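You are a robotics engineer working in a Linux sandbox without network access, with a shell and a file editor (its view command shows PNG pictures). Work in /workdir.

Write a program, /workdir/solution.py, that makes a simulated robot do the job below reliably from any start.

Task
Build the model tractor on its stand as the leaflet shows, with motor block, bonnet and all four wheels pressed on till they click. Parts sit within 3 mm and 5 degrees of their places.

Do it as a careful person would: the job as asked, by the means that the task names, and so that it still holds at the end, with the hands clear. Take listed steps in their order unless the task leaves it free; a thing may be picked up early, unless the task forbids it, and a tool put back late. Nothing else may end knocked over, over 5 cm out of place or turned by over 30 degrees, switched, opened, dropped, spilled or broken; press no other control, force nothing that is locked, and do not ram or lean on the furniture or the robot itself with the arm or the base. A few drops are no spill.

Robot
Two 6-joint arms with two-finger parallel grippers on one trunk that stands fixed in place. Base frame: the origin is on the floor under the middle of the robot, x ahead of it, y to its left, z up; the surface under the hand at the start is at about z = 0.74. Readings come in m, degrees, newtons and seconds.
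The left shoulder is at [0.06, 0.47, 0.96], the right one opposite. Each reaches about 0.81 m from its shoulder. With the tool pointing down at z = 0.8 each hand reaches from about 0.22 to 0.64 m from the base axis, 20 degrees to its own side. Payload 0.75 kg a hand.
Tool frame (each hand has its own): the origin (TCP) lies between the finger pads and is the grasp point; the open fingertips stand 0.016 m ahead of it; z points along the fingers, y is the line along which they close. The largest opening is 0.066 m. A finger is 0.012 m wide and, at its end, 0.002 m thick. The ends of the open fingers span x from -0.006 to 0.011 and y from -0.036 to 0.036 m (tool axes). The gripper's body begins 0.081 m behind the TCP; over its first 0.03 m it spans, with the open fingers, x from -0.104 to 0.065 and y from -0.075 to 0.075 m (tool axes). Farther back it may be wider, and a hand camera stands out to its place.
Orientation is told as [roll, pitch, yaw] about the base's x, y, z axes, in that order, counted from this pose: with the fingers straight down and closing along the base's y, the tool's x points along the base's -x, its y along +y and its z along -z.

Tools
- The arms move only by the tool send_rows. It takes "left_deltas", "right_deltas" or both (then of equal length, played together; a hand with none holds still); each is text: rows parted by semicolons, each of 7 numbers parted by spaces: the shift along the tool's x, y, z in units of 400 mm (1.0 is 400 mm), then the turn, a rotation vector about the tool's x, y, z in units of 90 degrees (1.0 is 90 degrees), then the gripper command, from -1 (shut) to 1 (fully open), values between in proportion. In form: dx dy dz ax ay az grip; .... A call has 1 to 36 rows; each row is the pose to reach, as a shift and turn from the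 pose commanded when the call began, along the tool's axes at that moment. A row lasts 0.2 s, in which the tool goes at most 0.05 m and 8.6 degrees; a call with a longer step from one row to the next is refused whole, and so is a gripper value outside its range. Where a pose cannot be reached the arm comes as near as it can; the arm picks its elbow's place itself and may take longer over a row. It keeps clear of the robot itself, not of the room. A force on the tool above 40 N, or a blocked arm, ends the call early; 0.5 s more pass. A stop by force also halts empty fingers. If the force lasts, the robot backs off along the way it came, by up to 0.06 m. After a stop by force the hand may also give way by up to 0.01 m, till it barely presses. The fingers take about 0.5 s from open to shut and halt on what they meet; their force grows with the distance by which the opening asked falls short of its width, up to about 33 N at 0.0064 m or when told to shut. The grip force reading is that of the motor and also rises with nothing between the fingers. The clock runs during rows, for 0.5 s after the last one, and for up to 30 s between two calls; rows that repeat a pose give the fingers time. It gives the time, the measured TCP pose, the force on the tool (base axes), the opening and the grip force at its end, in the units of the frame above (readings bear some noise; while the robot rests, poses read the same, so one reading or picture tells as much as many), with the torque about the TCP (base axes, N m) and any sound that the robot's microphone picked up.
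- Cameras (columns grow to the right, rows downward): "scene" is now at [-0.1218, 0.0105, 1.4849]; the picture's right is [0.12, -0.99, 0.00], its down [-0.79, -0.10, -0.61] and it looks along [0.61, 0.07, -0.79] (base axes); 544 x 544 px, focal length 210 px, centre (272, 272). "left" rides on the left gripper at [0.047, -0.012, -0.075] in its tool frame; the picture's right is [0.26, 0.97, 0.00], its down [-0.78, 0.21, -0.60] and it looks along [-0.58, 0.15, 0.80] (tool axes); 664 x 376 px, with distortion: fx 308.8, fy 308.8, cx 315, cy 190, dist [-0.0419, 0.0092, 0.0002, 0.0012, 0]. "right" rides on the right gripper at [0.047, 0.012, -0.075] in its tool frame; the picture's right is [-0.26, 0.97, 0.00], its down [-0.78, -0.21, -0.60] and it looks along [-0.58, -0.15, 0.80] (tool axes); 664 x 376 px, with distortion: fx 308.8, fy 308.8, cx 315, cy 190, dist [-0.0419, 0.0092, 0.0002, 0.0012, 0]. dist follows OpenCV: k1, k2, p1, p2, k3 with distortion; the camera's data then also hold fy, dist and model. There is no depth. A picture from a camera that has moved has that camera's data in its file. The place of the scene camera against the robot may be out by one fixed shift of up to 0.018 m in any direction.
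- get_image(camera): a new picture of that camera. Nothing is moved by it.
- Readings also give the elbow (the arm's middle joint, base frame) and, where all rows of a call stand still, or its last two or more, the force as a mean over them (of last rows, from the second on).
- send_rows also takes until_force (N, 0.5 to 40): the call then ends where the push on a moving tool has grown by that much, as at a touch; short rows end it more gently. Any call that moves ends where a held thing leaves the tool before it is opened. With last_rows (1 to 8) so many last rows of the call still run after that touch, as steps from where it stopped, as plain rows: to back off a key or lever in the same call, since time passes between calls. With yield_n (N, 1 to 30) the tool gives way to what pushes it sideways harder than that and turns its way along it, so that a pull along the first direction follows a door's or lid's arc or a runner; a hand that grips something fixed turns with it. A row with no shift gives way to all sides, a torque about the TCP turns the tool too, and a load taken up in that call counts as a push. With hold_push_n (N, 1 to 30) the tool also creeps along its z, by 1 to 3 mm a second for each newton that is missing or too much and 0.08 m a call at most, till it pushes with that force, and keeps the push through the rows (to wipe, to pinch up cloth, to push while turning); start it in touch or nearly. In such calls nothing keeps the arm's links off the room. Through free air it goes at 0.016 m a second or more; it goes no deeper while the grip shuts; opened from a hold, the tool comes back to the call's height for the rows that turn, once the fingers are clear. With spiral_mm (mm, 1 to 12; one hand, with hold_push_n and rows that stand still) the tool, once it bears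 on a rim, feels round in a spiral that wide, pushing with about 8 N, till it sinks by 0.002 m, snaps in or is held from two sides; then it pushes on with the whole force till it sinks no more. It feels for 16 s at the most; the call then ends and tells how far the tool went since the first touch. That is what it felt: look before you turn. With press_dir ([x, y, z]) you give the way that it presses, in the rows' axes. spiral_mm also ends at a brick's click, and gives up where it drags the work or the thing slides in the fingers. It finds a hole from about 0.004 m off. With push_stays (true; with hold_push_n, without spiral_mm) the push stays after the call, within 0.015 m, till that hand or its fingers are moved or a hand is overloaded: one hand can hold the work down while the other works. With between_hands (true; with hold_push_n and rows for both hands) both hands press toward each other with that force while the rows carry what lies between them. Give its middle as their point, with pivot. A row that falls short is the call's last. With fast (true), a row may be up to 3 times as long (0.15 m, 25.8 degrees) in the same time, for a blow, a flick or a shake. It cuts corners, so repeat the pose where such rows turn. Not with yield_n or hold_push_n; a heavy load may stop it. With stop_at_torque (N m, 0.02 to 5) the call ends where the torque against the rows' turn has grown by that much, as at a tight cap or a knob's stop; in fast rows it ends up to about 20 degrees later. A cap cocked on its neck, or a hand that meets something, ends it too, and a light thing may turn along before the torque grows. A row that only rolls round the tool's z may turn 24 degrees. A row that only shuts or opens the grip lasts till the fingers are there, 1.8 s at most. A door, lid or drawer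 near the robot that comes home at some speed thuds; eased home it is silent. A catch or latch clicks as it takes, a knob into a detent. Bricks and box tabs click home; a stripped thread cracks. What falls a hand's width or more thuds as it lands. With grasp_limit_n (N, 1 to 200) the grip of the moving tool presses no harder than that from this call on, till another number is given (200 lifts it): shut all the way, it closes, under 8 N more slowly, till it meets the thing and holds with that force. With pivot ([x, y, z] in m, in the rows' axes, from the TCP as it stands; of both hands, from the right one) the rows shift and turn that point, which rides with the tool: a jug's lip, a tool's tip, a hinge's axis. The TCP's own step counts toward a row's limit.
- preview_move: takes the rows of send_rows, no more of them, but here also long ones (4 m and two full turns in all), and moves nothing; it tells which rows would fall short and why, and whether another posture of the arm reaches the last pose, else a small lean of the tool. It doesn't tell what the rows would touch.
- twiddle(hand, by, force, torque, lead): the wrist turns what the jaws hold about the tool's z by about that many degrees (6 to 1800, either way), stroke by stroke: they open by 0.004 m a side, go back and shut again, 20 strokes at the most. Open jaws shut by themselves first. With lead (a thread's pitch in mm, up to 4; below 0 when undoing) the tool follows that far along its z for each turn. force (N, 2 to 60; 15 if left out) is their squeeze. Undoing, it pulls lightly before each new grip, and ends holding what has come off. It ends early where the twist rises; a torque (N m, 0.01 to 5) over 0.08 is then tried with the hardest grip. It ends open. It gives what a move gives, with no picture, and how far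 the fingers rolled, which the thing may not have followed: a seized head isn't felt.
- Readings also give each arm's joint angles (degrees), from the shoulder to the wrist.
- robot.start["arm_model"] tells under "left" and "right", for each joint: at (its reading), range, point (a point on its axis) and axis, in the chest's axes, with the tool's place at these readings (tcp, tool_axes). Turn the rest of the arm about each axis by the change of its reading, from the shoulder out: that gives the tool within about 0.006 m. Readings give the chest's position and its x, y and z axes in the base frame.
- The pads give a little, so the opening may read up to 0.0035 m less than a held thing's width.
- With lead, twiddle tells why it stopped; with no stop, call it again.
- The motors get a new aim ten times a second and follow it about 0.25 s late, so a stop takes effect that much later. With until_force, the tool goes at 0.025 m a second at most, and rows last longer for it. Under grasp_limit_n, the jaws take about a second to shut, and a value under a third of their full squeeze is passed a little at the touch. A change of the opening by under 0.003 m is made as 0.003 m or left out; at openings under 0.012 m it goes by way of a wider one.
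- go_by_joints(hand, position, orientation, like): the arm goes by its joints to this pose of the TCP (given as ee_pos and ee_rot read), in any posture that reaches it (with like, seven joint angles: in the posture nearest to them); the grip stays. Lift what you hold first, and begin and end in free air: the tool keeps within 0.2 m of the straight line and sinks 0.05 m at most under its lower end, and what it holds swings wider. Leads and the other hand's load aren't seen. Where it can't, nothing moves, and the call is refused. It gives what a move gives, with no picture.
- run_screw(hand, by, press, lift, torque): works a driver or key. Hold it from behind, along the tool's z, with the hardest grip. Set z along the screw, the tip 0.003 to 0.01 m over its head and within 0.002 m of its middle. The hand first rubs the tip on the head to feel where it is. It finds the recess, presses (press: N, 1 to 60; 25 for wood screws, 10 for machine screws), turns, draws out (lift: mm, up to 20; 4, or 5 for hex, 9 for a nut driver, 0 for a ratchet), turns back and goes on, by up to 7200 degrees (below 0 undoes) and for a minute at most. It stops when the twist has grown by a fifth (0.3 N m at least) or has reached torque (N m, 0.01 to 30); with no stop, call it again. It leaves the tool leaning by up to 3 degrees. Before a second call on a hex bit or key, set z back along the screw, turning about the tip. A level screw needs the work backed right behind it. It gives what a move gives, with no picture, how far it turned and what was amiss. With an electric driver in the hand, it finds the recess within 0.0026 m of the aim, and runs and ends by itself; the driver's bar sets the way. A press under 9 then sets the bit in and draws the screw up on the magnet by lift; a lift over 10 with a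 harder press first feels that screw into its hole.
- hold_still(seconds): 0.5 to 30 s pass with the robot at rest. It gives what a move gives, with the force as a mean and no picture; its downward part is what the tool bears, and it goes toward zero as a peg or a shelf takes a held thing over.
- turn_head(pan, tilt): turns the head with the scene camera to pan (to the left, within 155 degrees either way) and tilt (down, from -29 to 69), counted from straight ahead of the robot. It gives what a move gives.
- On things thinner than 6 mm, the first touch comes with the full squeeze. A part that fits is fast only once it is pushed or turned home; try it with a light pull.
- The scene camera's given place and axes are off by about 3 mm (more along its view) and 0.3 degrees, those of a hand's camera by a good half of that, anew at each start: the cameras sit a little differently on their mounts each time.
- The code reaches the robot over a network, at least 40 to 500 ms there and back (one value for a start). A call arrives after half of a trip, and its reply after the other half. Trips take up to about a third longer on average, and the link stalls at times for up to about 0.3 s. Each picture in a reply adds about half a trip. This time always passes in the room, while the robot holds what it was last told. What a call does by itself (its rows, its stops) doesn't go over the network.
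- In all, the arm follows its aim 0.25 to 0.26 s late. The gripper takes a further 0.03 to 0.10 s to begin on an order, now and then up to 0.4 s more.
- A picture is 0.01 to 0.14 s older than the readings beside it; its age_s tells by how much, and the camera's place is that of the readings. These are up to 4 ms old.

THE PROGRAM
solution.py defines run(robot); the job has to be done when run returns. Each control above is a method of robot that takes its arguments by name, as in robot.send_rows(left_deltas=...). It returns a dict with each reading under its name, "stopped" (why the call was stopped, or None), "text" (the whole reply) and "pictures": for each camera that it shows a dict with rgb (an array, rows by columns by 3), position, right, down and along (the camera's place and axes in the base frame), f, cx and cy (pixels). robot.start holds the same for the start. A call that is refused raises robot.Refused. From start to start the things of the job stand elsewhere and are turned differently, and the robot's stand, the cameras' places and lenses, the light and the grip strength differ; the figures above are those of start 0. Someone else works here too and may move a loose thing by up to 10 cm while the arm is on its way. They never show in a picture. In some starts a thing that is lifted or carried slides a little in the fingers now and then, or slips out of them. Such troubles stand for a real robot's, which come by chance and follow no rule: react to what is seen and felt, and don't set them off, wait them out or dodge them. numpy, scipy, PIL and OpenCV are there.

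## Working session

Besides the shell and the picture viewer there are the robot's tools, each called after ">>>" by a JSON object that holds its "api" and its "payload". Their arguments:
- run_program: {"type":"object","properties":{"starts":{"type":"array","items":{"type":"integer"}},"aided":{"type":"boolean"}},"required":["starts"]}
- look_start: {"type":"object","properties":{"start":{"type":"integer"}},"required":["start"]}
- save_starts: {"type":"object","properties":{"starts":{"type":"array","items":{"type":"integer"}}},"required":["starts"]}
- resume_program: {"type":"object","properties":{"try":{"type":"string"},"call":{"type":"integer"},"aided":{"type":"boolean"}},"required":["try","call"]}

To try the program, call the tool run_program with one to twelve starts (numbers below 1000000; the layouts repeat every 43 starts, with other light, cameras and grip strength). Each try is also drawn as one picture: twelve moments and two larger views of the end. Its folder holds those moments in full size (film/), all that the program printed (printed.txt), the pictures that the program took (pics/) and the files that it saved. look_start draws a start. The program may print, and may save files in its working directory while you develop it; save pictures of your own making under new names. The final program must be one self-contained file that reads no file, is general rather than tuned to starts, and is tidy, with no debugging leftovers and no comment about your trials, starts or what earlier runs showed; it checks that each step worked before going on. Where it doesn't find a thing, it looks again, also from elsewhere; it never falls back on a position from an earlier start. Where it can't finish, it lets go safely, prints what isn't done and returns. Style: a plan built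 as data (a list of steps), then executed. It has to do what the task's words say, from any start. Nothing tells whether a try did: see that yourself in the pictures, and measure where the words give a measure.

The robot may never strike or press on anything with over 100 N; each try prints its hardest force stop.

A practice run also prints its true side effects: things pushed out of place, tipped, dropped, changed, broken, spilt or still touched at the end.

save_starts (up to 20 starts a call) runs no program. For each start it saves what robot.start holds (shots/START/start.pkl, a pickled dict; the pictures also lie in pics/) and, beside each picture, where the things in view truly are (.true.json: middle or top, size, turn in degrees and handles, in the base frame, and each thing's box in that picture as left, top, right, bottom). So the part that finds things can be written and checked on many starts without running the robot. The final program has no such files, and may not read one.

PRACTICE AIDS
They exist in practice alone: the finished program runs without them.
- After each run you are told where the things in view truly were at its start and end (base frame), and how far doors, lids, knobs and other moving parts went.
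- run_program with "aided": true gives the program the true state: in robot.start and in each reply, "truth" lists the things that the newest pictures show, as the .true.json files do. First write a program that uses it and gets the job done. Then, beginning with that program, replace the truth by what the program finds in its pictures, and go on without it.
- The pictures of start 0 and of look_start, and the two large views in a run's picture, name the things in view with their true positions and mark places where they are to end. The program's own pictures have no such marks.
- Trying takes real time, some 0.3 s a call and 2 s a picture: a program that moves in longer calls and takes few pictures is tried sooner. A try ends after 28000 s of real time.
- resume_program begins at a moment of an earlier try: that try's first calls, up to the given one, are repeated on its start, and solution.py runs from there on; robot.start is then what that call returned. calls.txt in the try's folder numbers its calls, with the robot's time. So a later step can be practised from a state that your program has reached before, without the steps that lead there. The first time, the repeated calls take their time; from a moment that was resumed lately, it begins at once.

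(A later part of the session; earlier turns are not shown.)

```bash
cd /workdir; cat src/a_geom.py src/b_solids.py src/c0_colours.py src/c1_models.py
```

```text
"""Builds the model tractor on its stand. Lengths are in mm, poses are 4 x 4 matrices."""
import copy
import itertools
from dataclasses import dataclass, replace
from functools import cached_property, lru_cache

import cv2
import numpy as np
from scipy.optimize import lsq_linear
from scipy.spatial import ConvexHull
from scipy.spatial.transform import Rotation

# ---------------------------------------------------------------- geometry

X, Y, Z = np.eye(3)


def pose(rotation=np.eye(3), place=(0, 0, 0)):
    matrix = np.eye(4)
    matrix[:3, :3], matrix[:3, 3] = rotation, place
    return matrix


def shift(x=0.0, y=0.0, z=0.0):
    return pose(place=(x, y, z))


def exp_rot(vector):
    return cv2.Rodrigues(np.asarray(vector, float))[0]


def log_rot(rotation):
    return Rotation.from_matrix(rotation[:3, :3]).as_rotvec()


def turn(axis, degrees):
    return pose(exp_rot(np.asarray(axis, float) * np.radians(degrees)))


def inverse(matrix):
    return pose(matrix[:3, :3].T, -matrix[:3, :3].T @ matrix[:3, 3])


def apply(matrix, points):
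    return np.asarray(points, float) @ matrix[:3, :3].T + matrix[:3, 3]


def unit(vectors):
    return vectors / np.maximum(np.linalg.norm(vectors, axis=-1, keepdims=True), 1e-9)


def twist(vector):
    """The pose for a shift and a rotation vector, given as six numbers."""
    return pose(exp_rot(vector[3:6]), vector[:3])


def untwist(matrix):
    return np.r_[matrix[:3, 3], log_rot(matrix)]


def apart(a, b):
    """Distance and angle in degrees between two poses."""
    step = untwist(inverse(a) @ b)
    return np.linalg.norm(step[:3]), np.degrees(np.linalg.norm(step[3:]))


def squared_up(axes, place):
    u, _, v = np.linalg.svd(np.array(axes, float).T)
    return pose(u @ v, place)


def swing(a, b):
    """The shortest turn that takes direction a to direction b."""
    axis = np.cross(a, b)
    if np.linalg.norm(axis) < 1e-9:
        axis = np.cross(a, X if abs(a[0]) < 0.9 else Y) * 1e-6
    return pose(exp_rot(unit(axis) * np.arctan2(np.linalg.norm(np.cross(a, b)), np.dot(a, b))))


def angle(a, b):
    return np.degrees(np.arccos(np.clip(np.dot(unit(a), unit(b)), -1, 1)))


def heading(matrix):
    return np.degrees(np.arctan2(matrix[1, 0], matrix[0, 0]))


def wrap(degrees):
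    return (degrees + 180) % 360 - 180




def adjoint(matrix):
    """Carries a twist from the axes of a pose into the axes in which that pose is given."""
    rotation = matrix[:3, :3]
    return np.block([[rotation, np.cross(matrix[:3, 3], rotation.T).T], [np.zeros((3, 3)), rotation]])


def spread(mm, degrees):
    """The covariance of a twist; each of the two may be one number or three."""
    return np.diag(np.r_[np.broadcast_to(mm, 3), np.radians(np.broadcast_to(degrees, 3))] ** 2)


def moved(matrix, step):
    return shift(*step) @ matrix


def between(a, b, share):
    return a @ twist(untwist(inverse(a) @ b) * share)
# ---------------------------------------------------------------- solid models


@dataclass
class Solid:
    """A convex body lofted through rings of corners and grown by a radius."""
    rings: np.ndarray
    colour: str
    radius: float = 0.0
    creased: bool = True

    def at(self, matrix):
        return Solid(apply(matrix, self.rings), self.colour, self.radius, self.creased)


def box(x0, x1, y0, y1, z0, z1, colour, radius=0.0):
    (x0, x1), (y0, y1), (z0, z1) = [(min(p) + radius, max(p) - radius) for p in ((x0, x1), (y0, y1), (z0, z1))]
    rings = [[(x0, y0, z), (x1, y0, z), (x1, y1, z), (x0, y1, z)] for z in (z0, z1)]
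    return Solid(np.array(rings, float), colour, radius, min(x1 - x0, y1 - y0, z1 - z0) + 2 * radius > 1.5)


def lathe(foot, axis, profile, colour, sides=14):
    """A round body about an axis through foot; profile lists (height, radius)."""
    around = np.arange(sides) * 2 * np.pi / sides
    grow = 2 / (1 + np.cos(np.pi / sides))
    rings = [np.c_[grow * r * np.cos(around), grow * r * np.sin(around), np.full(sides, h)] for h, r in profile]
    thick = abs(profile[-1][0] - profile[0][0]) > 1.5
    return Solid(np.array(rings), colour, 0.0, thick).at(shift(*foot) @ swing(Z, unit(np.array(axis, float))))


def rod(start, end, radius, colour):
    step = np.subtract(end, start).astype(float)
    solid = lathe(start, step, [(0, radius), (np.linalg.norm(step), radius)], colour, 10)
    solid.creased = False
    return solid


def prism(outline, y0, y1, colour, radius=0.0):
    """A convex outline in x and z, drawn out along y."""
    return Solid(np.array([[(x, y, z) for x, z in outline] for y in (y0, y1)], float), colour, radius)


def peg(x, y, z, radius=2.5, height=8.0, axis=Z):
    return lathe((x, y, z), axis, [(0, radius), (height - 2.5, radius), (height, radius * 0.55)], 'steel', 12)


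def spot(place, axis, radius, colour, sides=14):
    return lathe(place, axis, [(0, radius), (0.15, radius)], colour, sides)


class Model:
    """Solids made ready for ray casting and for finding their visible edges."""

    def __init__(self, solids):
        self.solids = solids
        self.planes, ends, sides, owner, count = [], [], [], [], 0
        for index, solid in enumerate(solids):
            rings = solid.rings
            levels, n = rings.shape[:2]
            following = np.roll(rings, -1, 1)
            bands = np.cross(following[1:] - rings[:-1], rings[1:] - following[:-1]).reshape(-1, 3)
            caps = np.cross(rings[[0, -1]], following[[0, -1]]).sum(1)
            normals = unit(np.vstack([bands, caps]))
            middles = np.vstack([(rings[:-1] + following[:-1] + rings[1:] + following[1:]).reshape(-1, 3) / 4,
                                 rings[[0, -1]].mean(1)])
            normals *= np.where(((middles - rings.mean((0, 1))) * normals).sum(1) < 0, -1, 1)[:, None]
            self.planes.append((normals, (normals * middles).sum(1) + solid.radius))
            corner = np.arange(levels * n).reshape(levels, n)
            face = np.vstack([np.full(n, len(bands)), corner[:-1], np.full(n, len(bands) + 1)])
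            ends.append(count + np.c_[np.r_[corner.ravel(), corner[:-1].ravel()],
                                      np.r_[np.roll(corner, -1, 1).ravel(), corner[1:].ravel()]])
            sides.append(normals[np.c_[np.r_[face[:-1].ravel(), corner[:-1].ravel()],
                                       np.r_[face[1:].ravel(), np.roll(corner[:-1], 1, 1).ravel()]]])
            owner.append(np.full(len(ends[-1]), index))
            count += levels * n
        self.corners = np.vstack([s.rings.reshape(-1, 3) for s in solids])
        self.ends, self.sides, self.owner = np.vstack(ends), np.vstack(sides), np.concatenate(owner)
        self.radii = np.array([s.radius for s in solids])
        self.colours = np.array([COLOUR_NAMES.index(s.colour) for s in solids])
        self.creased = (np.array([s.creased for s in solids])[self.owner]
                        & ((self.sides[:, 0] * self.sides[:, 1]).sum(1) < 0.5))
        self.middles = np.array([s.rings.mean((0, 1)) for s in solids])
        self.reaches = self.radii + [np.linalg.norm(s.rings - m, axis=2).max() for s, m in zip(solids, self.middles)]
        self.middle = (self.corners.min(0) + self.corners.max(0)) / 2
        self.reach = np.linalg.norm(self.corners - self.middle, axis=1).max()
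        sharp = np.flatnonzero(self.creased)
        for side in (0, 1):
            beside = (self.corners[self.ends[sharp]].mean(1) - self.sides[sharp, 1 - side] * 0.3
                      + self.sides[sharp, side] * (0.2 + self.radii[self.owner[sharp], None]))
            self.creased[sharp[self.distance(beside) < 0]] = False

    def cast(self, eye, rays, skip=None):
        """Depth, solid and surface normal where each unit ray first meets the model."""
        depth, hit, normal = np.full(len(rays), np.inf), np.full(len(rays), -1), np.zeros((len(rays), 3))
        offsets = self.middles - eye
        near = offsets @ rays.T > np.sqrt(np.maximum((offsets ** 2).sum(1) - self.reaches ** 2, 0))[:, None]
        near[(offsets ** 2).sum(1) < self.reaches ** 2] = True
        if skip is not None:
            near[skip, np.arange(len(rays))] = False
        for index in np.flatnonzero(near.any(1)):
            which = np.flatnonzero(near[index])
            normals, heights = self.planes[index]
            slope = normals @ rays[which].T + 1e-12
            reach = (heights - normals @ eye)[:, None] / slope
            entries = np.where(slope < 0, reach, -np.inf)
            enter = entries.max(0)
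            nearer = (enter < np.where(slope > 0, reach, np.inf).min(0)) & (enter > 0) & (enter < depth[which])
            which = which[nearer]
            depth[which], hit[which], normal[which] = enter[nearer], index, normals[entries[:, nearer].argmax(0)]
        return depth, hit, normal

    def edges(self, eye, spacing):
        """Points on the outlines and creases seen from eye, spacing radians apart, hidden or not."""
        a, b = self.corners[self.ends[:, 0]], self.corners[self.ends[:, 1]]
        sight = (a + b) / 2 - eye
        distance = np.linalg.norm(sight, axis=1)
        facing = np.einsum('eij,ej->ei', self.sides, sight) / distance[:, None]
        outline = (facing[:, 0] < 0) != (facing[:, 1] < 0)
        usable = outline | (self.creased & (facing.max(1) < -0.15))
        length = np.linalg.norm(np.cross(b - a, sight), axis=1) / distance ** 2 * usable
        total = np.cumsum(length)
        marks = np.arange(spacing / 2, total[-1], spacing)
        edge = np.searchsorted(total, marks)
        share = 1 - (total[edge] - marks) / length[edge]
        along = (b - a)[edge]
        points = a[edge] + along * share[:, None]
        bisector = unit(self.sides[edge].sum(1))
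        across = unit(np.cross(along, points - eye))
        across *= np.where((across * bisector).sum(1) < 0, -1, 1)[:, None]
        points += np.where(outline[edge, None], across, bisector) * self.radii[self.owner[edge], None]
        return points, across, outline[edge], edge, share

    def distance(self, points):
        """For each point about how far it lies outside the model (below zero inside)."""
        gaps = np.linalg.norm(points[:, None] - self.middles, axis=2) - self.reaches
        result = np.full(len(points), 15.0)
        for index in np.flatnonzero((gaps < 15).any(0)):
            which = np.flatnonzero(gaps[:, index] < 15)
            normals, heights = self.planes[index]
            result[which] = np.minimum(result[which], (points[which] @ normals.T - heights).max(1))
        return result

    @cached_property
    def main_colour(self):
        return np.bincount(self.colours, [ConvexHull(s.rings.reshape(-1, 3)).area for s in self.solids]).argmax()

    @cached_property
    def hull(self):
        ways = unit(np.array(list(itertools.product((-1, 0, 1), repeat=3)), float))
        return ConvexHull(np.vstack([(s.rings.reshape(-1, 1, 3) + ways * s.radius).reshape(-1, 3) for s in self.solids]))

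    @cached_property
    def extremes(self):
        return self.hull.points[self.hull.vertices]

    @cached_property
    def shell(self):
        """Points all over the model's surface."""
        a, b = self.corners[self.ends[:, 0]], self.corners[self.ends[:, 1]]
        a, b = (end + unit(self.sides.sum(1)) * self.radii[self.owner, None] for end in (a, b))
        edges = np.vstack([np.linspace(p, q, 2 + int(np.linalg.norm(q - p) / 2.5)) for p, q in zip(a, b)])
        axes = [np.arange(low + 1, high, 4.0) for low, high in zip(edges.min(0), edges.max(0))]
        grid = np.array(np.meshgrid(*axes)).reshape(3, -1).T
        points = np.vstack([edges[self.distance(edges) > -0.5], grid[abs(self.distance(grid) + 2) < 2]])
        return points[np.unique(np.rint(points / 2), axis=0, return_index=True)[1]]
# ---------------------------------------------------------------- what the things look like

# Log brightness, log red over green and log green over blue against the table's white: mean and spread of each.
COLOURS = {
    'blue': (-0.75, 0.45, -0.09, 0.06, -0.26, 0.07),
    'frame': (-0.75, 0.50, 0.00, 0.035, -0.05, 0.045),
    'black': (-1.40, 0.45, 0.07, 0.07, 0.05, 0.10),
    'steel': (-0.60, 0.55, 0.02, 0.11, 0.05, 0.10),
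    'teal': (-0.80, 0.45, -0.70, 0.30, -0.02, 0.06),
    'grey': (-0.52, 0.35, 0.035, 0.045, 0.01, 0.07),
    'cream': (-0.45, 0.42, 0.10, 0.05, 0.25, 0.08),
    'yellow': (-0.60, 0.45, 0.29, 0.10, 0.90, 0.25),
    'brown': (-1.08, 0.40, 0.44, 0.11, 0.22, 0.11),
    'red': (-0.85, 0.40, 0.75, 0.16, 0.45, 0.18),
    'copper': (-1.05, 0.35, 0.40, 0.14, 0.28, 0.16),
    'orange': (-0.55, 0.35, 0.30, 0.18, 0.38, 0.22),
    'bars': (-1.00, 0.50, 0.11, 0.08, 0.20, 0.15),
    'pipe': (-0.70, 0.35, 0.06, 0.07, 0.07, 0.11),
    'table': (-0.05, 0.35, 0.00, 0.025, 0.00, 0.035),
    'wood': (-0.18, 0.35, 0.15, 0.035, 0.24, 0.055),
}
COLOUR_NAMES = list(COLOURS)
COLOUR_MEANS = np.array(list(COLOURS.values()), np.float32)[:, 0::2]
COLOUR_SPREADS = np.array(list(COLOURS.values()), np.float32)[:, 1::2]


COLOUR_PEAKS = (COLOUR_SPREADS[-1].prod() / COLOUR_SPREADS.prod(1)) ** 0.25


# ---------------------------------------------------------------- the kit
# The tractor's axes: x to its front, y to its left, z up from the table under the middle of the stand.
# Each part has its origin on its socket face and goes on along its own -z.

SIDES = (1, -1)


def slab(x0, x1, half_width, z0, z1, colour, radius=0.0):
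    return box(x0, x1, -half_width, half_width, z0, z1, colour, radius)


def socket(x, y, radius=2.7):
    return spot((x, y, 0), -Z, radius, 'black', 10)


def tube(points, radius, colour):
    return [rod(a, b, radius, colour) for a, b in zip(points, points[1:])]


def chassis():
    solids = [slab(-105.0, 105.0, 62.0, 0, 8.0, 'blue', 0.4), slab(-9, 75.9, 12.9, 52.8, 66.0, 'frame', 1),
              slab(73, 96.5, 12.0, 48.6, 56.0, 'frame', 0.8), slab(-93.3, -8.7, 15.2, 52.1, 80.2, 'frame', 2.8),
              slab(-105.4, -93, 4.8, 56.0, 59.0, 'black', 0.5), slab(54.3, 62.3, 33.0, 44.0, 52.0, 'frame', 0.8),
              peg(5.0, 0, 66), peg(41.0, 0, 66, 4.0), peg(-54.6, 0, 80), peg(-66.6, 0, 80)]
    for x in (-61.0, 26.0):
        solids += [lathe((x, 0, 8), Z, [(0, 11.3), (4.8, 6.0)], 'steel', 20), rod((x, 0, 12), (x, 0, 53), 5.8, 'steel')]
    for side in SIDES:
        out = side * Y
        solids += [box(-75.0, -47.0, side * 13, side * 34.7, 74.3, 80.2, 'frame', 0.8),
                   box(-32.8, -8.4, side * 15, side * 32.5, 57.5, 59.9, 'black', 0.4),
                   lathe((-61, 0, 66), out, [(15, 10.7), (35.0, 8.0)], 'frame', 18),
                   lathe((-61, 0, 66), out, [(35, 6.0), (37.3, 6.0)], 'steel', 18),
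                   lathe((58.3, 0, 48), out, [(32, 5.9), (34.3, 5.9)], 'steel', 18),
                   peg(-61, side * 37.3, 66, 3, 17.2, out), peg(58.3, side * 34.3, 48, 3, 11.3, out)]
        solids += [peg(x, side * y, z) for x, y, z in ((64.3, 7.1, 66), (87.7, 6.6, 56), (-20.0, 6.8, 80),
                                                       (-86.3, 9.1, 80), (-69.1, 27.3, 80), (-53.0, 27.3, 80))]
    return solids


def motor():
    solids = [slab(-28.8, 28.8, 11.9, 0, 22.0, 'grey', 1.2), slab(-26.6, 26.6, 9.7, 20, 30.0, 'grey', 1.2),
              peg(15.0, 0, 30, 3.0), peg(-15.0, 0, 30, 2.0), socket(18, 0, 4.1), socket(-18, 0),
              rod((-20.8, 11.8, 19.1), (20.8, 11.8, 19.1), 2.1, 'copper'),
              rod((-23.7, 11.2, 7.0), (-8.0, 11.2, 7.0), 3.0, 'black'), rod((15.9, 11.3, 3.1), (15.9, 11.3, 12.4), 2.7, 'cream')]
    return solids + [rod((x, 11.8, 19), (x, 11.8, 25.2), 1.5, 'copper') for x in np.linspace(-19.3, 19.3, 4)]


def grille():
    solids = [slab(-7.7, 7.7, 15.0, 0, 30.0, 'cream', 1.2), slab(7.5, 8.6, 11.8, 3.2, 27.2, 'bars')]
    for side in SIDES:
        solids += [lathe((0, side * 18.2, 21.0), X, [(2.2, 0.7), (5.4, 3.3), (8.1, 3.6)], 'black'), socket(0, side * 7.1)]
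    return solids


COLUMN = shift(-4.9, 0, 30) @ turn(Y, -24.2) @ shift(z=6.1)


def dash():
    column = [lathe((0, 0, 0), Z, [(-8, 4.1), (0, 4.1)], 'black'), peg(0, 0, 0)]
    return [slab(-9.9, 9.9, 14.9, 0, 30.0, 'teal', 1.8), slab(-10.3, -9.9, 11.9, 17.2, 26.8, 'bars'),
            lathe((4.6, -8.7, 30), Z, [(0, 2.0), (1.6, 2.0)], 'steel'), socket(0, 6.8), socket(0, -6.8),
            *(solid.at(COLUMN) for solid in column)]


def bonnet():
    def section(x, half_width, height, radius):
        shoulder = [(x, half_width - radius + radius * np.cos(t), height - radius + radius * np.sin(t))
                    for t in np.radians([0, 30, 60, 90])]
        half = [(x, half_width, 0)] + shoulder
        return half + [(x, -y, z) for x, y, z in half[::-1]]

    sections = [section(-40.5, 16.0, 14.0, 5.6), section(34.0, 16.0, 14.0, 5.6), section(37.3, 15.5, 13.2, 5.6),
                section(39.7, 14.2, 11.0, 4.5), section(40.5, 12.4, 8.0, 2.8)]
    stripes = [box(-36.0, 32.0, side * 15.9, side * 16.4, 3.0, 5.5, 'cream') for side in SIDES]
    return [Solid(np.array(sections, float), 'teal'), peg(-16.3, -4.6, 14), peg(18.7, 4.6, 14),
            socket(6.5, 0, 3.2), socket(-23.5, 0, 2.2), *stripes]


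def wheel(radius, width, rim, bevel):
    tread = [(0, radius - bevel), (bevel, radius), (width - bevel, radius), (width, radius - bevel)]
    return [lathe((0, 0, 0), Z, tread, 'black', 36), spot((0, 0, 0), -Z, rim, 'cream', 28),
            spot((0, 0, width), Z, rim, 'cream', 28), spot((0, 0, -0.2), -Z, 3.1, 'black')]


def rear_wheel():
    return wheel(41.8, 21.0, 27.0, 4.0)


def front_wheel():
    return wheel(23.9, 13.0, 15.5, 2.6)


def ballast():
    plates = [box(-8.9, 8.9, y - 2.3, y + 2.3, 0, 17.8, 'yellow', 0.6) for y in np.linspace(-14.7, 14.7, 6)]
    return plates + [slab(-8.2, 8.2, 16, 0, 16.2, 'yellow'), socket(0, 6.6), socket(0, -6.6)]


def seat():
    back = slab(-2.5, 2.5, 13.8, 0, 17.0, 'brown', 1.9).at(shift(-12.3, 0, 18.0) @ turn(Y, -2.6))
    return [slab(-11.4, 11.4, 7.9, 0, 12.5, 'black', 0.8), slab(-13.1, 13.2, 15.0, 12.5, 18.6, 'brown', 2.5), back,
            socket(6, 0), socket(-6, 0)]


def mudguard():
    outer, inner = ([(r * np.sin(t), r * np.cos(t) - 13.8) for t in np.radians(np.linspace(-35.5, 35.5, 9))]
                    for r in (48.2, 46.6))
    roof = [prism([inner[i], outer[i], outer[i + 1], inner[i + 1]], 7.1, 24.6, 'teal') for i in range(8)]
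    return [box(-13.9, 13.9, -7.1, 7.1, 0, 14.6, 'teal', 1), prism(inner + [(12.5, 0), (-12.5, 0)], 7.1, 8.9, 'teal'),
            lathe((0, 15.7, 34.4), Z, [(0, 1.9), (1.6, 1.9)], 'orange'), socket(8, 0), socket(-8, 0), *roof]


def roll_bar():
    half = [(16.1, 10), (16.1, 34.0), (21.6, 46.5), (21.6, 70.8), (19.8, 75.2), (15.4, 77.0)]
    points = [(0, y, z) for y, z in half] + [(0, -y, z) for y, z in half[::-1]]
    return [slab(-5.0, 5.0, 19.1, 0, 10.8, 'black', 0.6), *tube(points, 2.8, 'black')]


def steering_wheel():
    rim = [(14.7 * np.cos(t), 14.7 * np.sin(t), 15.4) for t in np.linspace(0, 2 * np.pi, 19)]
    return [lathe((0, 0, 0), Z, [(0, 4.9), (11.7, 4.9)], 'black', 16), *tube(rim, 1.5, 'black')]


def air_cleaner():
    return [lathe((0, 0, 0), Z, [(0, 5.8), (15.2, 5.8)], 'red', 18), socket(0, 0),
            lathe((0, 0, 0), Z, [(15.1, 7.9), (20.4, 7.9), (21.4, 5.5), (22.0, 2)], 'red', 18)]


def exhaust():
    return [lathe((0, 0, 0), Z, [(0, 6.1), (27.4, 6.1), (30.9, 2.5)], 'pipe', 16),
            lathe((0, 0, 0), Z, [(30.9, 2.5), (47.6, 2.5)], 'pipe'), socket(0, 0)]


def fingers(gap):
    """Both fingers in the tool's axes."""
    tip, middle, root = ([(x0, inner, z), (x1, inner, z), (x1, outer, z), (x0, outer, z)] for z, x0, x1, inner, outer in
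                         ((16.4, -2.0, 8.0, 0, 1.7), (-30, -18.5, 17.6, 4.5, 21.3), (-70, -33.0, 26.1, 8.3, 34.5)))
    finger = [Solid(np.array([tip, middle]), 'black'), Solid(np.array([middle, root]), 'black'),
              lathe((15.2, 6, -53.2), Y, [(0, 13.3), (18.9, 13.3)], 'black', 16)]
    return [solid.at(np.diag([1, side, 1, 1]) @ shift(y=gap / 2)) for side in SIDES for solid in finger]


def hand(gap):
    """Fingers, rail, camera, motor housing and wrist."""
    return fingers(gap) + [slab(-36, 36, 78, -135, -70, 'black'), slab(25, 68, 28, -92, -60, 'black'),
                           slab(-108, -30, 35, -160, -81, 'black'), slab(-38, 38, 38, -240, -130, 'black')]
```

```bash
cd /workdir; cat src/d_vision.py
```

```text
# ---------------------------------------------------------------- pictures

TABLE, BOARD = 740.0, 749.0


class Picture:
    """A camera picture with its lens, its colours measured against white, and where it was taken from."""

    def __init__(self, data):
        self.rgb = np.asarray(data['rgb'], np.float32)
        self.height, self.width = self.rgb.shape[:2]
        self.focal = data['f']
        self.matrix = np.array([[data['f'], 0, data['cx']], [0, data.get('fy', data['f']), data['cy']], [0, 0, 1.0]])
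        self.lens = np.array(data.get('dist', np.zeros(5)), float)
        self.read_pose = squared_up([data['right'], data['down'], data['along']], np.array(data['position']) * 1000)
        self.pose = self.read_pose
        self.white = np.full(3, 200.0, np.float32)
        self.blocked = np.full((self.height, self.width), np.inf, np.float32)

    def project(self, points):
        """Pixels of points given in the camera's axes."""
        flat = points[..., :2] / np.maximum(points[..., 2:], 1.0)
        x, y = flat[..., 0], flat[..., 1]
        k1, k2, p1, p2, k3 = self.lens
        r = np.minimum(x * x + y * y, 3.0)
        swell = 1 + r * (k1 + r * (k2 + r * k3))
        bent = np.stack([x * swell + 2 * p1 * x * y + p2 * (r + 2 * x * x),
                         y * swell + 2 * p2 * x * y + p1 * (r + 2 * y * y)], -1)
        return bent * self.matrix.diagonal()[:2] + self.matrix[:2, 2]

    def rays(self, pixels):
        flat = cv2.undistortPoints(np.asarray(pixels, float).reshape(-1, 1, 2), self.matrix, self.lens)[:, 0]
        return unit(np.c_[flat, np.ones(len(flat))])

    def shows(self, pixels, distance=1000.0, margin=3):
        """Which pixels lie in the picture and, at that distance, are not behind anything known."""
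        u = np.clip(np.rint(pixels[..., 0]).astype(int), 0, self.width - 1)
        v = np.clip(np.rint(pixels[..., 1]).astype(int), 0, self.height - 1)
        inside = (u >= margin) & (u < self.width - margin) & (v >= margin) & (v < self.height - margin)
        return inside & (self.blocked[v, u] > distance)

    def block(self, model, where):
        """Notes how far away a known thing is in each pixel that it covers."""
        in_camera = inverse(self.pose) @ where
        corners = self.project(apply(in_camera, model.corners))
        left, top = np.maximum(corners.min(0) - 8, 0).astype(int)
        right, bottom = np.minimum(corners.max(0) + 8, (self.width, self.height)).astype(int)
        if right > left + 2 and bottom > top + 2 and apply(in_camera, model.corners)[:, 2].max() > 0:
            grid = np.mgrid[top:bottom:2, left:right:2][::-1].transpose(1, 2, 0) + 0.5
            depth = model.cast(inverse(in_camera)[:3, 3], self.rays(grid) @ in_camera[:3, :3])[0].astype(np.float32)
            depth = depth.reshape(grid.shape[:2]).repeat(2, 0).repeat(2, 1)[:bottom - top, :right - left]
            patch = self.blocked[top:bottom, left:right]
            np.minimum(patch, cv2.erode(depth, np.ones((5, 5))), out=patch)

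    def without(self, things):
        """A copy in which these things count as blocking the view."""
        picture = copy.copy(self)
        picture.blocked = self.blocked.copy()
        for thing in things:
            picture.block(thing.model, thing.pose)
        return picture

    def pixels_of(self, points):
        return self.project(apply(inverse(self.pose), points))

    def ground(self, pixels, height=TABLE):
        """Where the rays through these pixels meet a level plane."""
        rays = self.rays(pixels) @ self.pose[:3, :3].T
        return self.pose[:3, 3] + rays * ((height - self.pose[2, 3]) / np.minimum(rays[:, 2:], -0.01))

    def grid(self, step):
        return np.mgrid[step // 2:self.height:step, step // 2:self.width:step][::-1].transpose(1, 2, 0)

    def sample(self, pixels):
        return cv2.remap(self.rgb, pixels.astype(np.float32), None, cv2.INTER_LINEAR, borderMode=cv2.BORDER_REPLICATE)

    def tones(self, rgb):
        """Log brightness and two log colour ratios against white."""
        r, g, b = np.moveaxis(np.log((rgb + 6) / (self.white + 6) + 0.03), -1, 0)
        return np.stack([(r + g + b) / 3, r - g, g - b], -1)


def likeness(tones, colours, shade=0.0):
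    """From 0 to 1: how well tones fit the colours with these indices, which may lie in some shade."""
    miss = tones - COLOUR_MEANS[colours]
    miss[..., 0] -= np.clip(miss[..., 0], -shade, 0)
    miss /= COLOUR_SPREADS[colours]
    return (1 + (miss * miss).sum(-1) / 8) ** -3


def colour_evidence(tones):
    """For each colour, the log odds against the table and the boards."""
    fits = likeness(tones[..., None, :], np.arange(len(COLOURS))) * COLOUR_PEAKS
    return np.log((fits + 0.02) / (fits[..., -2:].max(-1, keepdims=True) + 0.02)).astype(np.float32)


@dataclass
class Edges:
    """Visible edge points of a model, in its own axes, with the colours on either side."""
    points: np.ndarray
    across: np.ndarray
    inner: np.ndarray
    outer: np.ndarray
    trust: np.ndarray
    source: tuple


def visible_edges(picture, model, in_camera, others=(), spacing=3.0):
    """others: (model, pose in the camera) of things that may hide the model or lie behind it."""
    eye = inverse(in_camera)[:3, 3]
    points, across, outline, edge, share = model.edges(eye, spacing / picture.focal)
    seen = apply(in_camera, points)
    keep = picture.shows(picture.project(seen), np.linalg.norm(seen, axis=1) - 1.5) & (seen[:, 2] > 25)
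    points, across, outline, edge, share = (a[keep] for a in (points, across, outline, edge, share))
    owner = model.owner[edge]
    rays = points + across * 0.2 - eye
    distance = np.linalg.norm(rays, axis=1)
    rays = unit(rays)
    depth, hit, normal = model.cast(eye, rays, owner)
    inner, outer = model.colours[owner], np.where(hit < 0, -1, model.colours[hit])
    for other, other_in_camera in others:
        relative = inverse(other_in_camera) @ in_camera
        other_depth, other_hit, _ = other.cast(apply(relative, eye), rays @ relative[:3, :3].T)
        outer = np.where(other_depth < depth, other.colours[other_hit], outer)
        depth = np.minimum(depth, other_depth)
    outer = np.where(outline, outer, inner)
    flush = np.einsum('eij,ej->ei', model.sides[edge], normal).max(1) > 0.9
    seam = outline & (outer == inner) & (depth < distance + 1.5) & flush
    keep = (depth > distance - 0.8 - model.radii[owner]) & ~seam
    trust = np.where(outer == inner, np.where(outline, 0.5, 0.35), 1.0)
    return Edges(points[keep], across[keep], inner[keep], outer[keep], trust[keep], (edge[keep], share[keep]))


def match_edges(picture, edges, in_camera, span):
    """Seeks each edge within span pixels across itself. Gives the offsets, their worth and their Jacobian."""
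    seen = apply(in_camera, edges.points)
    pixels = picture.project(seen)
    nudged = [picture.project(seen + axis * 0.01) for axis in in_camera[:3, :3].T]
    moves = (np.stack(nudged, -1) - pixels[..., None]) / 0.01
    sight = unit(edges.points - inverse(in_camera)[:3, 3])
    along = unit(np.einsum('nij,nj->ni', moves, np.cross(sight, edges.across)))
    normal = along[:, ::-1] * [1, -1]
    normal *= np.sign(np.einsum('ni,nij,nj->n', normal, moves, edges.across))[:, None]
    steps = np.arange(-span - 3, span + 4)
    line = pixels[:, None] + normal[:, None] * steps[:, None]
    rgb = sum(picture.sample(line + along[:, None] * side) for side in (-1.2, 0, 1.2)) / 3
    slope = np.linalg.norm(rgb[:, 2:] - rgb[:, :-2], axis=2)[:, 1:-1]
    before, here, after = slope[:, :-2], slope[:, 1:-1], slope[:, 2:]
    fine = 0.5 * (before - after) / np.minimum(before - 2 * here + after, -1e-6)
    offsets = steps[3:-3] + np.clip(fine, -0.5, 0.5)
    contrast = here / (rgb[:, 3:-3].mean(2) + 40)
    worth = contrast ** 2 / (contrast ** 2 + 0.15 ** 2) * ((here >= before) & (here > after))
    tones = picture.tones(rgb)
    inside = likeness(tones, edges.inner[:, None], 0.7)
    outside = np.where(edges.outer[:, None] < 0, 1 - 0.8 * likeness(tones, edges.inner[:, None]),
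                       likeness(tones, edges.outer[:, None], 0.7))
    worth *= (0.1 + 0.9 * np.sqrt(inside[:, 1:-5])) * (0.1 + 0.9 * np.sqrt(outside[:, 5:-1]))
    worth *= picture.shows(line[:, 3:-3], np.linalg.norm(seen, axis=1)[:, None] - 1.5)
    best = (worth * np.exp(-(offsets / span) ** 2)).argmax(1)
    rows = np.arange(len(best))
    gradient = np.einsum('ni,nij->nj', normal, moves)
    return offsets[rows, best], worth[rows, best], np.c_[gradient, np.cross(edges.points, gradient)]


@dataclass
class Fit:
    """A model's pose in the camera, how firmly the edges hold it, and the share of them that was found."""
    in_camera: np.ndarray
    information: np.ndarray
    support: float
    edges: int


def fit_edges(picture, model, expected, covariance, spans, start=None, others=(), more_pictures=()):
    """Draws the model onto the picture's edges, held toward the expected pose by the covariance."""
    fit = Fit(expected if start is None else start, np.zeros((6, 6)), 0.0, 0)
    prior = np.linalg.inv(covariance)
    for span in spans:
        matches = []
        for view in (picture, *more_pictures):
            in_view = inverse(view.pose) @ picture.pose @ fit.in_camera
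            edges = visible_edges(view, model, in_view, others)
            if len(edges.points) >= 8:
                matches.append((*match_edges(view, edges, in_view, span), edges.trust))
        if not matches:
            return Fit(fit.in_camera, np.zeros((6, 6)), 0.0, 0)
        offsets, worth, jacobian, trust = map(np.concatenate, zip(*matches))
        worth = worth * trust
        pull = prior @ untwist(inverse(fit.in_camera) @ expected)
        step = np.zeros(6)
        for pass_number in range(1, 6):
            weights = worth / (1 + ((offsets - jacobian @ step) / max(0.8, span / pass_number)) ** 2) ** 2
            weights *= 2 / np.sqrt(1 + weights.sum() / 4)
            information = (jacobian.T * weights) @ jacobian
            step = np.linalg.solve(information + prior + spread(0.1, 60), (jacobian.T * weights) @ offsets + pull)
        found = worth * np.exp(-(offsets - jacobian @ step) ** 2 / 1.5)
        fit = Fit(fit.in_camera @ twist(step), information, found.sum() / trust.sum(), len(worth))
    return fit


# ---------------------------------------------------------------- searching a picture


def edge_field(image, scale):
    """Edge strength from 0 to 1 as a vector at twice the edge's angle."""
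    across, down = (cv2.Sobel(image, cv2.CV_32F, dx, 1 - dx, scale=0.25) for dx in (1, 0))
    strength = (across * across + down * down).sum(2) + scale ** 2
    return np.dstack([(across * across - down * down).sum(2), 2 * (across * down).sum(2)]) / strength[..., None]


class Window:
    """The picture round one line of sight, as evidence for each colour and for edges."""

    def __init__(self, picture, centre, half_width, cell):
        self.axes, self.cell = swing(Z, unit(centre)), float(cell)
        self.half, self.pitch = int(half_width / cell), cell / np.linalg.norm(centre)
        steps = np.arange(-self.half, self.half + 1) * self.pitch
        self.rays = apply(self.axes, unit(np.dstack([*np.meshgrid(steps, steps), np.ones((len(steps),) * 2)])))
        pixels = picture.project(self.rays * 1000)
        blurred = cv2.GaussianBlur(picture.rgb, (0, 0), max(0.5, 0.45 * self.pitch * picture.focal))
        rgb = cv2.remap(blurred, pixels.astype(np.float32), None, cv2.INTER_LINEAR)
        shown = cv2.erode(picture.shows(pixels, np.linalg.norm(centre) + 150).astype(np.float32), None)[..., None]
        self.evidence = colour_evidence(picture.tones(rgb)) * shown
        self.edges = cv2.GaussianBlur(edge_field(np.log(rgb + 40), 0.15) * shown, (0, 0), 0.7)

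    def match(self, model, in_camera, slide=True):
        """The best score for the model, slid across the window if asked, and its pose there."""
        middle = apply(in_camera, model.middle)
        reach = min(self.half, int(model.reach / np.linalg.norm(middle) / self.pitch) + 3) if slide else self.half
        if slide:
            in_camera = swing(unit(middle), self.axes[:3, 2]) @ in_camera
        rays = self.rays[self.half - reach:self.half + reach + 1, self.half - reach:self.half + reach + 1]
        _, hit, normal = model.cast(inverse(in_camera)[:3, 3], rays.reshape(-1, 3) @ in_camera[:3, :3])
        colour = np.where(hit < 0, -1, model.colours[hit]).reshape(rays.shape[:2])
        used = np.unique(model.colours)
        layers = (colour[..., None] == used).astype(np.float32)
        drawing = np.dstack([layers, 0.25 * normal.reshape(rays.shape) * (colour[..., None] >= 0)]).astype(np.float32)
        template = np.dstack([layers * self.cell ** 2, edge_field(drawing, 0.4) * self.cell * 12])
        image = np.dstack([self.evidence[..., used], self.edges])
        scores = sum(cv2.matchTemplate(image[..., i], template[..., i], cv2.TM_CCORR) for i in range(image.shape[2]))
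        row, column = np.unravel_index(scores.argmax(), scores.shape)
        return scores.max(), swing(self.axes[:3, 2], self.rays[row + reach, column + reach]) @ in_camera
```

```bash
cd /workdir; cat src/e_arms.py
```

```text
# ---------------------------------------------------------------- the arms


def about(axis, radians):
    c, s = np.cos(radians), np.sin(radians)
    return np.array([[[1, 0, 0], [0, c, -s], [0, s, c]], [[c, 0, s], [0, 1, 0], [-s, 0, c]],
                     [[c, -s, 0], [s, c, 0], [0, 0, 1]]][axis])


class Linkage:
    """An arm's geometry: waist, shoulder, elbow and a wrist of three joints. Angles are in radians."""
    JOINTS = ((2, -1), (1, 1), (1, 1), (0, -1), (1, 1), (0, -1))
    DRIVEN = [0, 1, 3, 4, 5, 6]
    FLANGE = np.array([-Z, Y, X]).T

    def __init__(self, model, chest):
        points = apply(chest, np.array(model['point']) * 1000)
        tool = chest @ squared_up(model['tool_axes'], np.array(model['tcp']) * 1000)
        self.shoulder = points[1]
        self.upper, self.fore, self.hand = np.linalg.norm(np.diff([*points[[1, 3, 5]], tool[:3, 3]], axis=0), axis=1)
        room = np.radians(np.array(model['range']) - np.array(model['at'])[:, None])[self.DRIVEN]
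        axes = np.array(model['axis'])[self.DRIVEN] @ chest[:3, :3].T
        room *= np.sign((self.motion(self.angles(tool))[1][3:].T * axes).sum(1))[:, None]
        self.lowest, self.highest = np.sort(self.angles(tool)[:, None] + room).T

    def tool(self, angles):
        return self.motion(angles)[0]

    def motion(self, angles):
        """The tool's pose, and how it shifts and turns in the base frame with each joint."""
        rotation, place, axes, pivots = np.eye(3), self.shoulder, [], []
        for (axis, sign), value, length in zip(self.JOINTS, angles, (0, self.upper, self.fore, 0, 0, self.hand)):
            axes.append(rotation[:, axis] * sign)
            pivots.append(place)
            rotation = rotation @ about(axis, sign * value)
            place = place + rotation[:, 0] * length
        return pose(rotation @ self.FLANGE, place), np.c_[np.cross(axes, place - pivots), axes].T

    def wrist(self, tool):
        return tool[..., :3, 3] - self.hand * tool[..., :3, 2] - self.shoulder

    def angles(self, tool):
        """The joint angles for one pose or for an array of poses."""
        x, y, z = np.moveaxis(self.wrist(tool), -1, 0)
        a, b = self.upper, self.fore
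        bend = np.arccos(np.clip((x * x + y * y + z * z - a * a - b * b) / (2 * a * b), -1, 1))
        waist = np.arctan2(y, x)
        pitch = bend - np.arctan2(z, np.hypot(x, y)) - np.arctan2(b * np.sin(bend), a + b * np.cos(bend))
        cw, sw, cp, sp = np.cos(waist), np.sin(waist), np.cos(pitch), np.sin(pitch)
        forearm = np.stack([cw * cp, sw * cp, -sp, -sw, cw, 0 * cw, cw * sp, sw * sp, cp], -1).reshape(*x.shape, 3, 3)
        n = forearm @ tool[..., :3, :3] @ self.FLANGE.T
        return np.stack([-waist, pitch - bend, bend, -np.arctan2(n[..., 1, 0], -n[..., 2, 0]),
                         np.arccos(np.clip(n[..., 0, 0], -1, 1)), -np.arctan2(n[..., 0, 1], n[..., 0, 2])], -1)

    def spare(self, tool):
        """How far poses lie inside the arm's reach: in mm of stretch, or in half degrees of the tightest joint."""
        angles, stretch = self.angles(tool), np.linalg.norm(self.wrist(tool), axis=-1)
        joints = np.minimum(np.minimum(angles - self.lowest, self.highest - angles).min(-1) - 0.14, angles[..., 4] - 0.2)
        return np.minimum(np.minimum(stretch - 200, self.upper + self.fore - 14 - stretch), np.degrees(joints) * 2)

    def reaches(self, tool):
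        return self.spare(tool) > 0


# ---------------------------------------------------------------- what the robot believes


class Belief:
    """A Kalman filter over the arms' errors, the cameras' mounts and the poses of the things."""
    SIZE = 180

    def __init__(self):
        self.members = []
        self.covariance = np.zeros((self.SIZE, self.SIZE))

    def enrol(self, member, covariance):
        first = self.members[-1].slot.stop if self.members else 0
        member.belief, member.slot = self, slice(first, first + len(covariance))
        self.members.append(member)
        self.covariance[member.slot, member.slot] = covariance

    def rewrite(self, slot, rows, noise):
        """Makes one member's error a linear function of all errors, plus fresh noise."""
        change = np.eye(self.SIZE)
        change[slot] = rows
        self.covariance = change @ self.covariance @ change.T
        self.covariance[slot, slot] += noise

    def relation(self, viewer, frame):
        """The pose of frame in viewer, its covariance and how it depends on all errors."""
        viewer_pose, viewer_rows = viewer.linearised() if viewer else (np.eye(4), np.zeros((6, self.SIZE)))
        frame_pose, frame_rows = frame.linearised()
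        relative = inverse(viewer_pose) @ frame_pose
        rows = frame_rows - adjoint(inverse(relative)) @ viewer_rows
        return relative, rows @ self.covariance @ rows.T + spread(0.05, 0.03), rows

    def absorb(self, viewer, frame, fit):
        """Takes in a fit that was made against the relation of these two."""
        expected, prior, rows = self.relation(viewer, frame)
        gain = self.covariance @ rows.T @ np.linalg.inv(prior)
        posterior = np.linalg.inv(np.linalg.inv(prior) + fit.information)
        self.covariance = self.covariance - gain @ (prior - posterior) @ gain.T
        self.covariance = (self.covariance + self.covariance.T) / 2
        corrections = gain @ untwist(inverse(expected) @ fit.in_camera)
        for member in self.members:
            member.correct(corrections[member.slot])

    def constrain(self, viewer, frame, jacobian, misses, spreads):
        """Takes in that some measures of the frame's pose in viewer should grow by misses."""
        expected, prior, _ = self.relation(viewer, frame)
        weighted = np.transpose(jacobian) / np.square(spreads)
        step = np.linalg.solve(np.linalg.inv(prior) + weighted @ jacobian, weighted @ misses)
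        self.absorb(viewer, frame, Fit(expected @ twist(step), weighted @ jacobian, 1.0, 0))


class Frame:
    """An estimated pose that rides on a parent (an arm or another frame) or stands on the table."""

    def __init__(self, belief, parent, local, covariance):
        self.parent, self.local = parent, local
        belief.enrol(self, covariance)

    @property
    def pose(self):
        return self.parent.pose @ self.local if self.parent else self.local

    def linearised(self):
        rows = np.zeros((6, Belief.SIZE))
        if self.parent:
            rows = adjoint(inverse(self.local)) @ self.parent.linearised()[1]
        rows[:, self.slot] += np.eye(6)
        return self.pose, rows

    def correct(self, step):
        self.local = self.local @ twist(step)

    def own(self, covariance, axes):
        """A covariance that is given in other axes, in the frame's own."""
        carry = adjoint(inverse(self.pose) @ axes)
        return carry @ covariance @ carry.T

    def loosen(self, covariance, axes):
        self.belief.covariance[self.slot, self.slot] += self.own(covariance, axes)

    def restart(self, parent, local, covariance, axes):
        self.parent, self.local = parent, local
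        self.belief.rewrite(self.slot, 0, self.own(covariance, axes))

    def hand_to(self, parent):
        """The frame stays where it is and rides on another parent from now on."""
        where, rows = self.linearised()
        self.parent, self.local = parent, inverse(parent.pose) @ where if parent else where
        if parent:
            rows = rows - adjoint(inverse(self.local)) @ parent.linearised()[1]
        self.belief.rewrite(self.slot, rows, 0)


# ---------------------------------------------------------------- the robot

WIDEST = 66.0


def read_tool(readings, name):
    rotation = Rotation.from_euler('xyz', readings[name + '_ee_rot'], degrees=True).as_matrix()
    return pose(rotation @ np.diag([-1.0, 1, -1]), np.array(readings[name + '_ee_pos']) * 1000)


@lru_cache(maxsize=None)
def finger_model(gap):
    return Model(fingers(gap))


@lru_cache(maxsize=None)
def hand_model(gap):
    return Model(hand(gap))


class Arm(Linkage):
    """One arm. Its true joint angles are the read ones plus a fixed offset and a wobble that changes with posture."""
    OFFSET = np.radians([1.0, 1.0, 1.0, 3.5, 3.5, 3.5])
    WOBBLE = np.radians([0.06, 0.12, 0.15, 0.3, 0.3, 0.3])
    TRAIL = np.radians([[0.02, 0.4, 0.45, -0.4, -0.05, 0.2], [-0.02, -1.3, -0.2, -0.4, -0.15, 0.2]])
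    STIFFNESS = np.array([60.0, 290, 240, 15, 60, 10]) * 1000

    def __init__(self, name, start, belief):
        super().__init__(start['arm_model'][name], squared_up(start['chest axes'], np.array(start['chest position']) * 1000))
        self.name, self.side = name, np.sign(self.shoulder[1])
        self.aim, self.aim_exact = read_tool(start, name), True
        self.read = self.angles(self.aim)
        self.errors, self.lag, self.trim = np.zeros((2, 6)), np.zeros(6), np.zeros(6)
        self.opening, self.cast = WIDEST, np.array([1.03, 1.0, 0.96])
        belief.enrol(self, np.diag(np.r_[self.OFFSET, self.WOBBLE] ** 2))
        self.camera = Frame(belief, self, inverse(self.aim) @ Picture(start['pictures'][name]).read_pose, spread(1.7, 0.18))
        self.update(start)

    @property
    def joints(self):
        return self.read + self.errors.sum(0)

    @property
    def pose(self):
        return self.tool(self.joints)

    def linearised(self):
        tool, jacobian = self.motion(self.joints)
        rows = np.zeros((6, Belief.SIZE))
        rows[:, self.slot] = np.tile(np.kron(np.eye(2), tool[:3, :3].T) @ jacobian, 2)
        return tool, rows

    def correct(self, step):
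        self.errors += step.reshape(2, 6)

    def update(self, readings):
        read = self.angles(read_tool(readings, self.name))
        kept = np.exp(-abs(read - self.read).sum())
        wobble = slice(self.slot.start + 6, self.slot.stop)
        self.belief.rewrite(wobble, np.eye(Belief.SIZE)[wobble] * kept, np.diag(self.WOBBLE ** 2) * (1 - kept ** 2))
        self.errors[1] *= kept
        self.read, self.gap = read, readings[self.name + '_finger_gap'] * 1000
        self.force = np.array(readings[self.name + '_ft_force'])

    def orders_for(self, path):
        """The joint angles to command for a path: friction makes each joint trail by the way that it turns."""
        orders = []
        for before, joints in zip([self.joints] + path, path):
            turning = np.clip((joints - before) / 0.008, -1, 1)
            self.lag = self.lag + abs(turning) * (np.where(turning > 0, *self.TRAIL) - self.lag)
            orders.append(joints - self.errors.sum(0) + self.lag + self.trim)
        return orders

    def anchor(self):
        """Takes the present command as the one that holds the arm, free of contact, where it is."""
        self.trim = self.angles(self.aim) - self.read - self.lag

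    def point_motion(self, point):
        """How a point in the tool shifts, and how the tool turns, with each joint."""
        tool, jacobian = self.motion(self.joints)
        return jacobian[:3] + np.cross(jacobian[3:].T, tool[:3, :3] @ point).T, jacobian[3:]

    def sag(self, force, point):
        """How far the soft joints must be commanded beyond their place to push with this force at a point in the tool."""
        return self.point_motion(point)[0].T @ force / self.STIFFNESS

    def fine_step(self, step, turning, point, way, onward):
        """Joint steps for a small motion, chiefly across the way. Shoulder and elbow stick, so they may only go onward."""
        shifts, turns = self.point_motion(point)
        weight = np.eye(3) - 0.8 * np.outer(way, way)
        rising = self.lag > self.TRAIL.mean(0)
        low, high = np.full(6, -0.05), np.full(6, 0.05)
        low[1:3], high[1:3] = np.where(rising & onward, [[-1e-9], [0.05]], np.where(onward, [[-0.05], [1e-9]], [[-1e-9], [1e-9]]))[:, 1:3]
        damping = np.diag([10.0, 60, 60, 4, 4, 4])
        return lsq_linear(np.vstack([weight @ shifts, 25 * turns, damping]), np.r_[weight @ step, 25 * turning, np.zeros(6)], (low, high)).x

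    def rows(self, aims):
        steps = [untwist(inverse(self.aim) @ aim) / ([400] * 3 + [np.pi / 2] * 3) for aim in aims]
        return '; '.join(' '.join(f'{value:.6f}' for value in (*step, self.opening / WIDEST * 2 - 1)) for step in steps)

    def aims_through(self, orders, pace):
        """Commanded poses, one a row, along a path in joint space; pace is the longest step in mm."""
        aims, before = [], self.angles(self.aim)
        for order in orders:
            samples = [self.tool(joints) for joints in np.linspace(before, order, 5)]
            mm, degrees = 4 * np.max([apart(a, b) for a, b in zip(samples, samples[1:])], axis=0)
            count = max(1, int(np.ceil(max(mm / pace, degrees / 7.5, abs(order - before).max() / 0.2))))
            aims += [self.tool(joints) for joints in np.linspace(before, order, count + 1)[1:]]
            before = order
        return aims


class Rig:
    """The robot's controls, with the book-keeping that they need."""

    def __init__(self, robot):
        self.robot, self.belief, self.heard = robot, Belief(), ''
        self.arms = self.left, self.right = [Arm(name, robot.start, self.belief) for name in ('left', 'right')]

    def other(self, arm):
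        return self.right if arm is self.left else self.left

    def note(self, reply):
        for arm in self.arms:
            arm.update(reply)
        self.reply = reply
        return reply['stopped']

    def play(self, paths, **options):
        """Sends commanded poses, given for each arm that is to move. True if the motion was stopped."""
        length = max(map(len, paths.values()))
        paths = {arm: aims + aims[-1:] * (length - len(aims)) for arm, aims in paths.items()}
        for first in range(0, length, 36):
            pieces = {arm: aims[first:first + 36] for arm, aims in paths.items()}
            stopped = self.note(self.robot.send_rows(**{arm.name + '_deltas': arm.rows(aims) for arm, aims in pieces.items()},
                                                     **options))
            for arm, aims in pieces.items():
                if stopped and 'now the measured one' in stopped:
                    arm.aim, arm.aim_exact = arm.tool(arm.read), False
                elif stopped:
                    line = [between(a, b, share) for a, b in zip([arm.aim] + aims, aims) for share in np.arange(0, 1, 0.1)]
                    reached = arm.tool(arm.read)[:3, 3]
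                    arm.aim, arm.aim_exact = min(line, key=lambda aim: np.linalg.norm(aim[:3, 3] - reached)), False
                else:
                    arm.aim = aims[-1]
            if stopped:
                return True
        return False

    def follow(self, arm, path, pace=42.0, **options):
        """Moves through a list of true joint angles."""
        return self.command(arm, arm.orders_for(path), pace, **options)

    def command(self, arm, orders, pace, **options):
        aims = arm.aims_through(orders, pace)
        return self.play({arm: aims + aims[-1:] * (2 if pace > 12 else 1)}, **options)

    def grip(self, arm, opening):
        arm.opening = min(opening, WIDEST)
        self.play({arm: [arm.aim]})

    def resync(self, arm):
        """After a stop the commanded pose is known only roughly; an absolute move in free air makes it exact."""
        if not arm.aim_exact:
            angles = Rotation.from_matrix(arm.aim[:3, :3] @ np.diag([-1.0, 1, -1])).as_euler('xyz', degrees=True)
            arm.aim_exact = not self.note(self.robot.go_by_joints(
                hand=arm.name, position=list(arm.aim[:3, 3] / 1000), orientation=list(angles)))

    def picture(self, arm):
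        return self.develop(arm, Picture(self.robot.get_image(camera=arm.name)['pictures'][arm.name]))

    def develop(self, arm, picture):
        """Gives a picture its pose, the fingers' place in it and the table's white."""
        picture.pose = arm.camera.pose
        picture.block(finger_model(round(arm.gap, 1)), arm.pose)
        picture.block(hand_model(round(self.other(arm).gap)), self.other(arm).pose)
        grid = picture.grid(6).reshape(-1, 2)
        x, y, _ = picture.ground(grid).T
        column, row = grid[picture.shows(grid) & (x > 260) & (x < 660) & (abs(y) < 480)].T
        if len(row) > 50:
            rgb = cv2.blur(picture.rgb, (3, 3))[row, column]
            red = rgb[:, 0] / arm.cast[0]
            picture.white = (arm.cast * np.percentile(red[red > 0.5 * np.percentile(red, 93)], 60)).astype(np.float32)
            bright, red_over_green, green_over_blue = picture.tones(rgb).T
            table = rgb[(bright > -0.25) & (abs(red_over_green) < 0.08) & (abs(green_over_blue) < 0.1) & (rgb.max(1) < 250)]
            if len(table) > 100:
                arm.cast += (np.median(table / table[:, 1:2], axis=0) - arm.cast) * len(table) / (len(table) + 1000)
        return picture
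```

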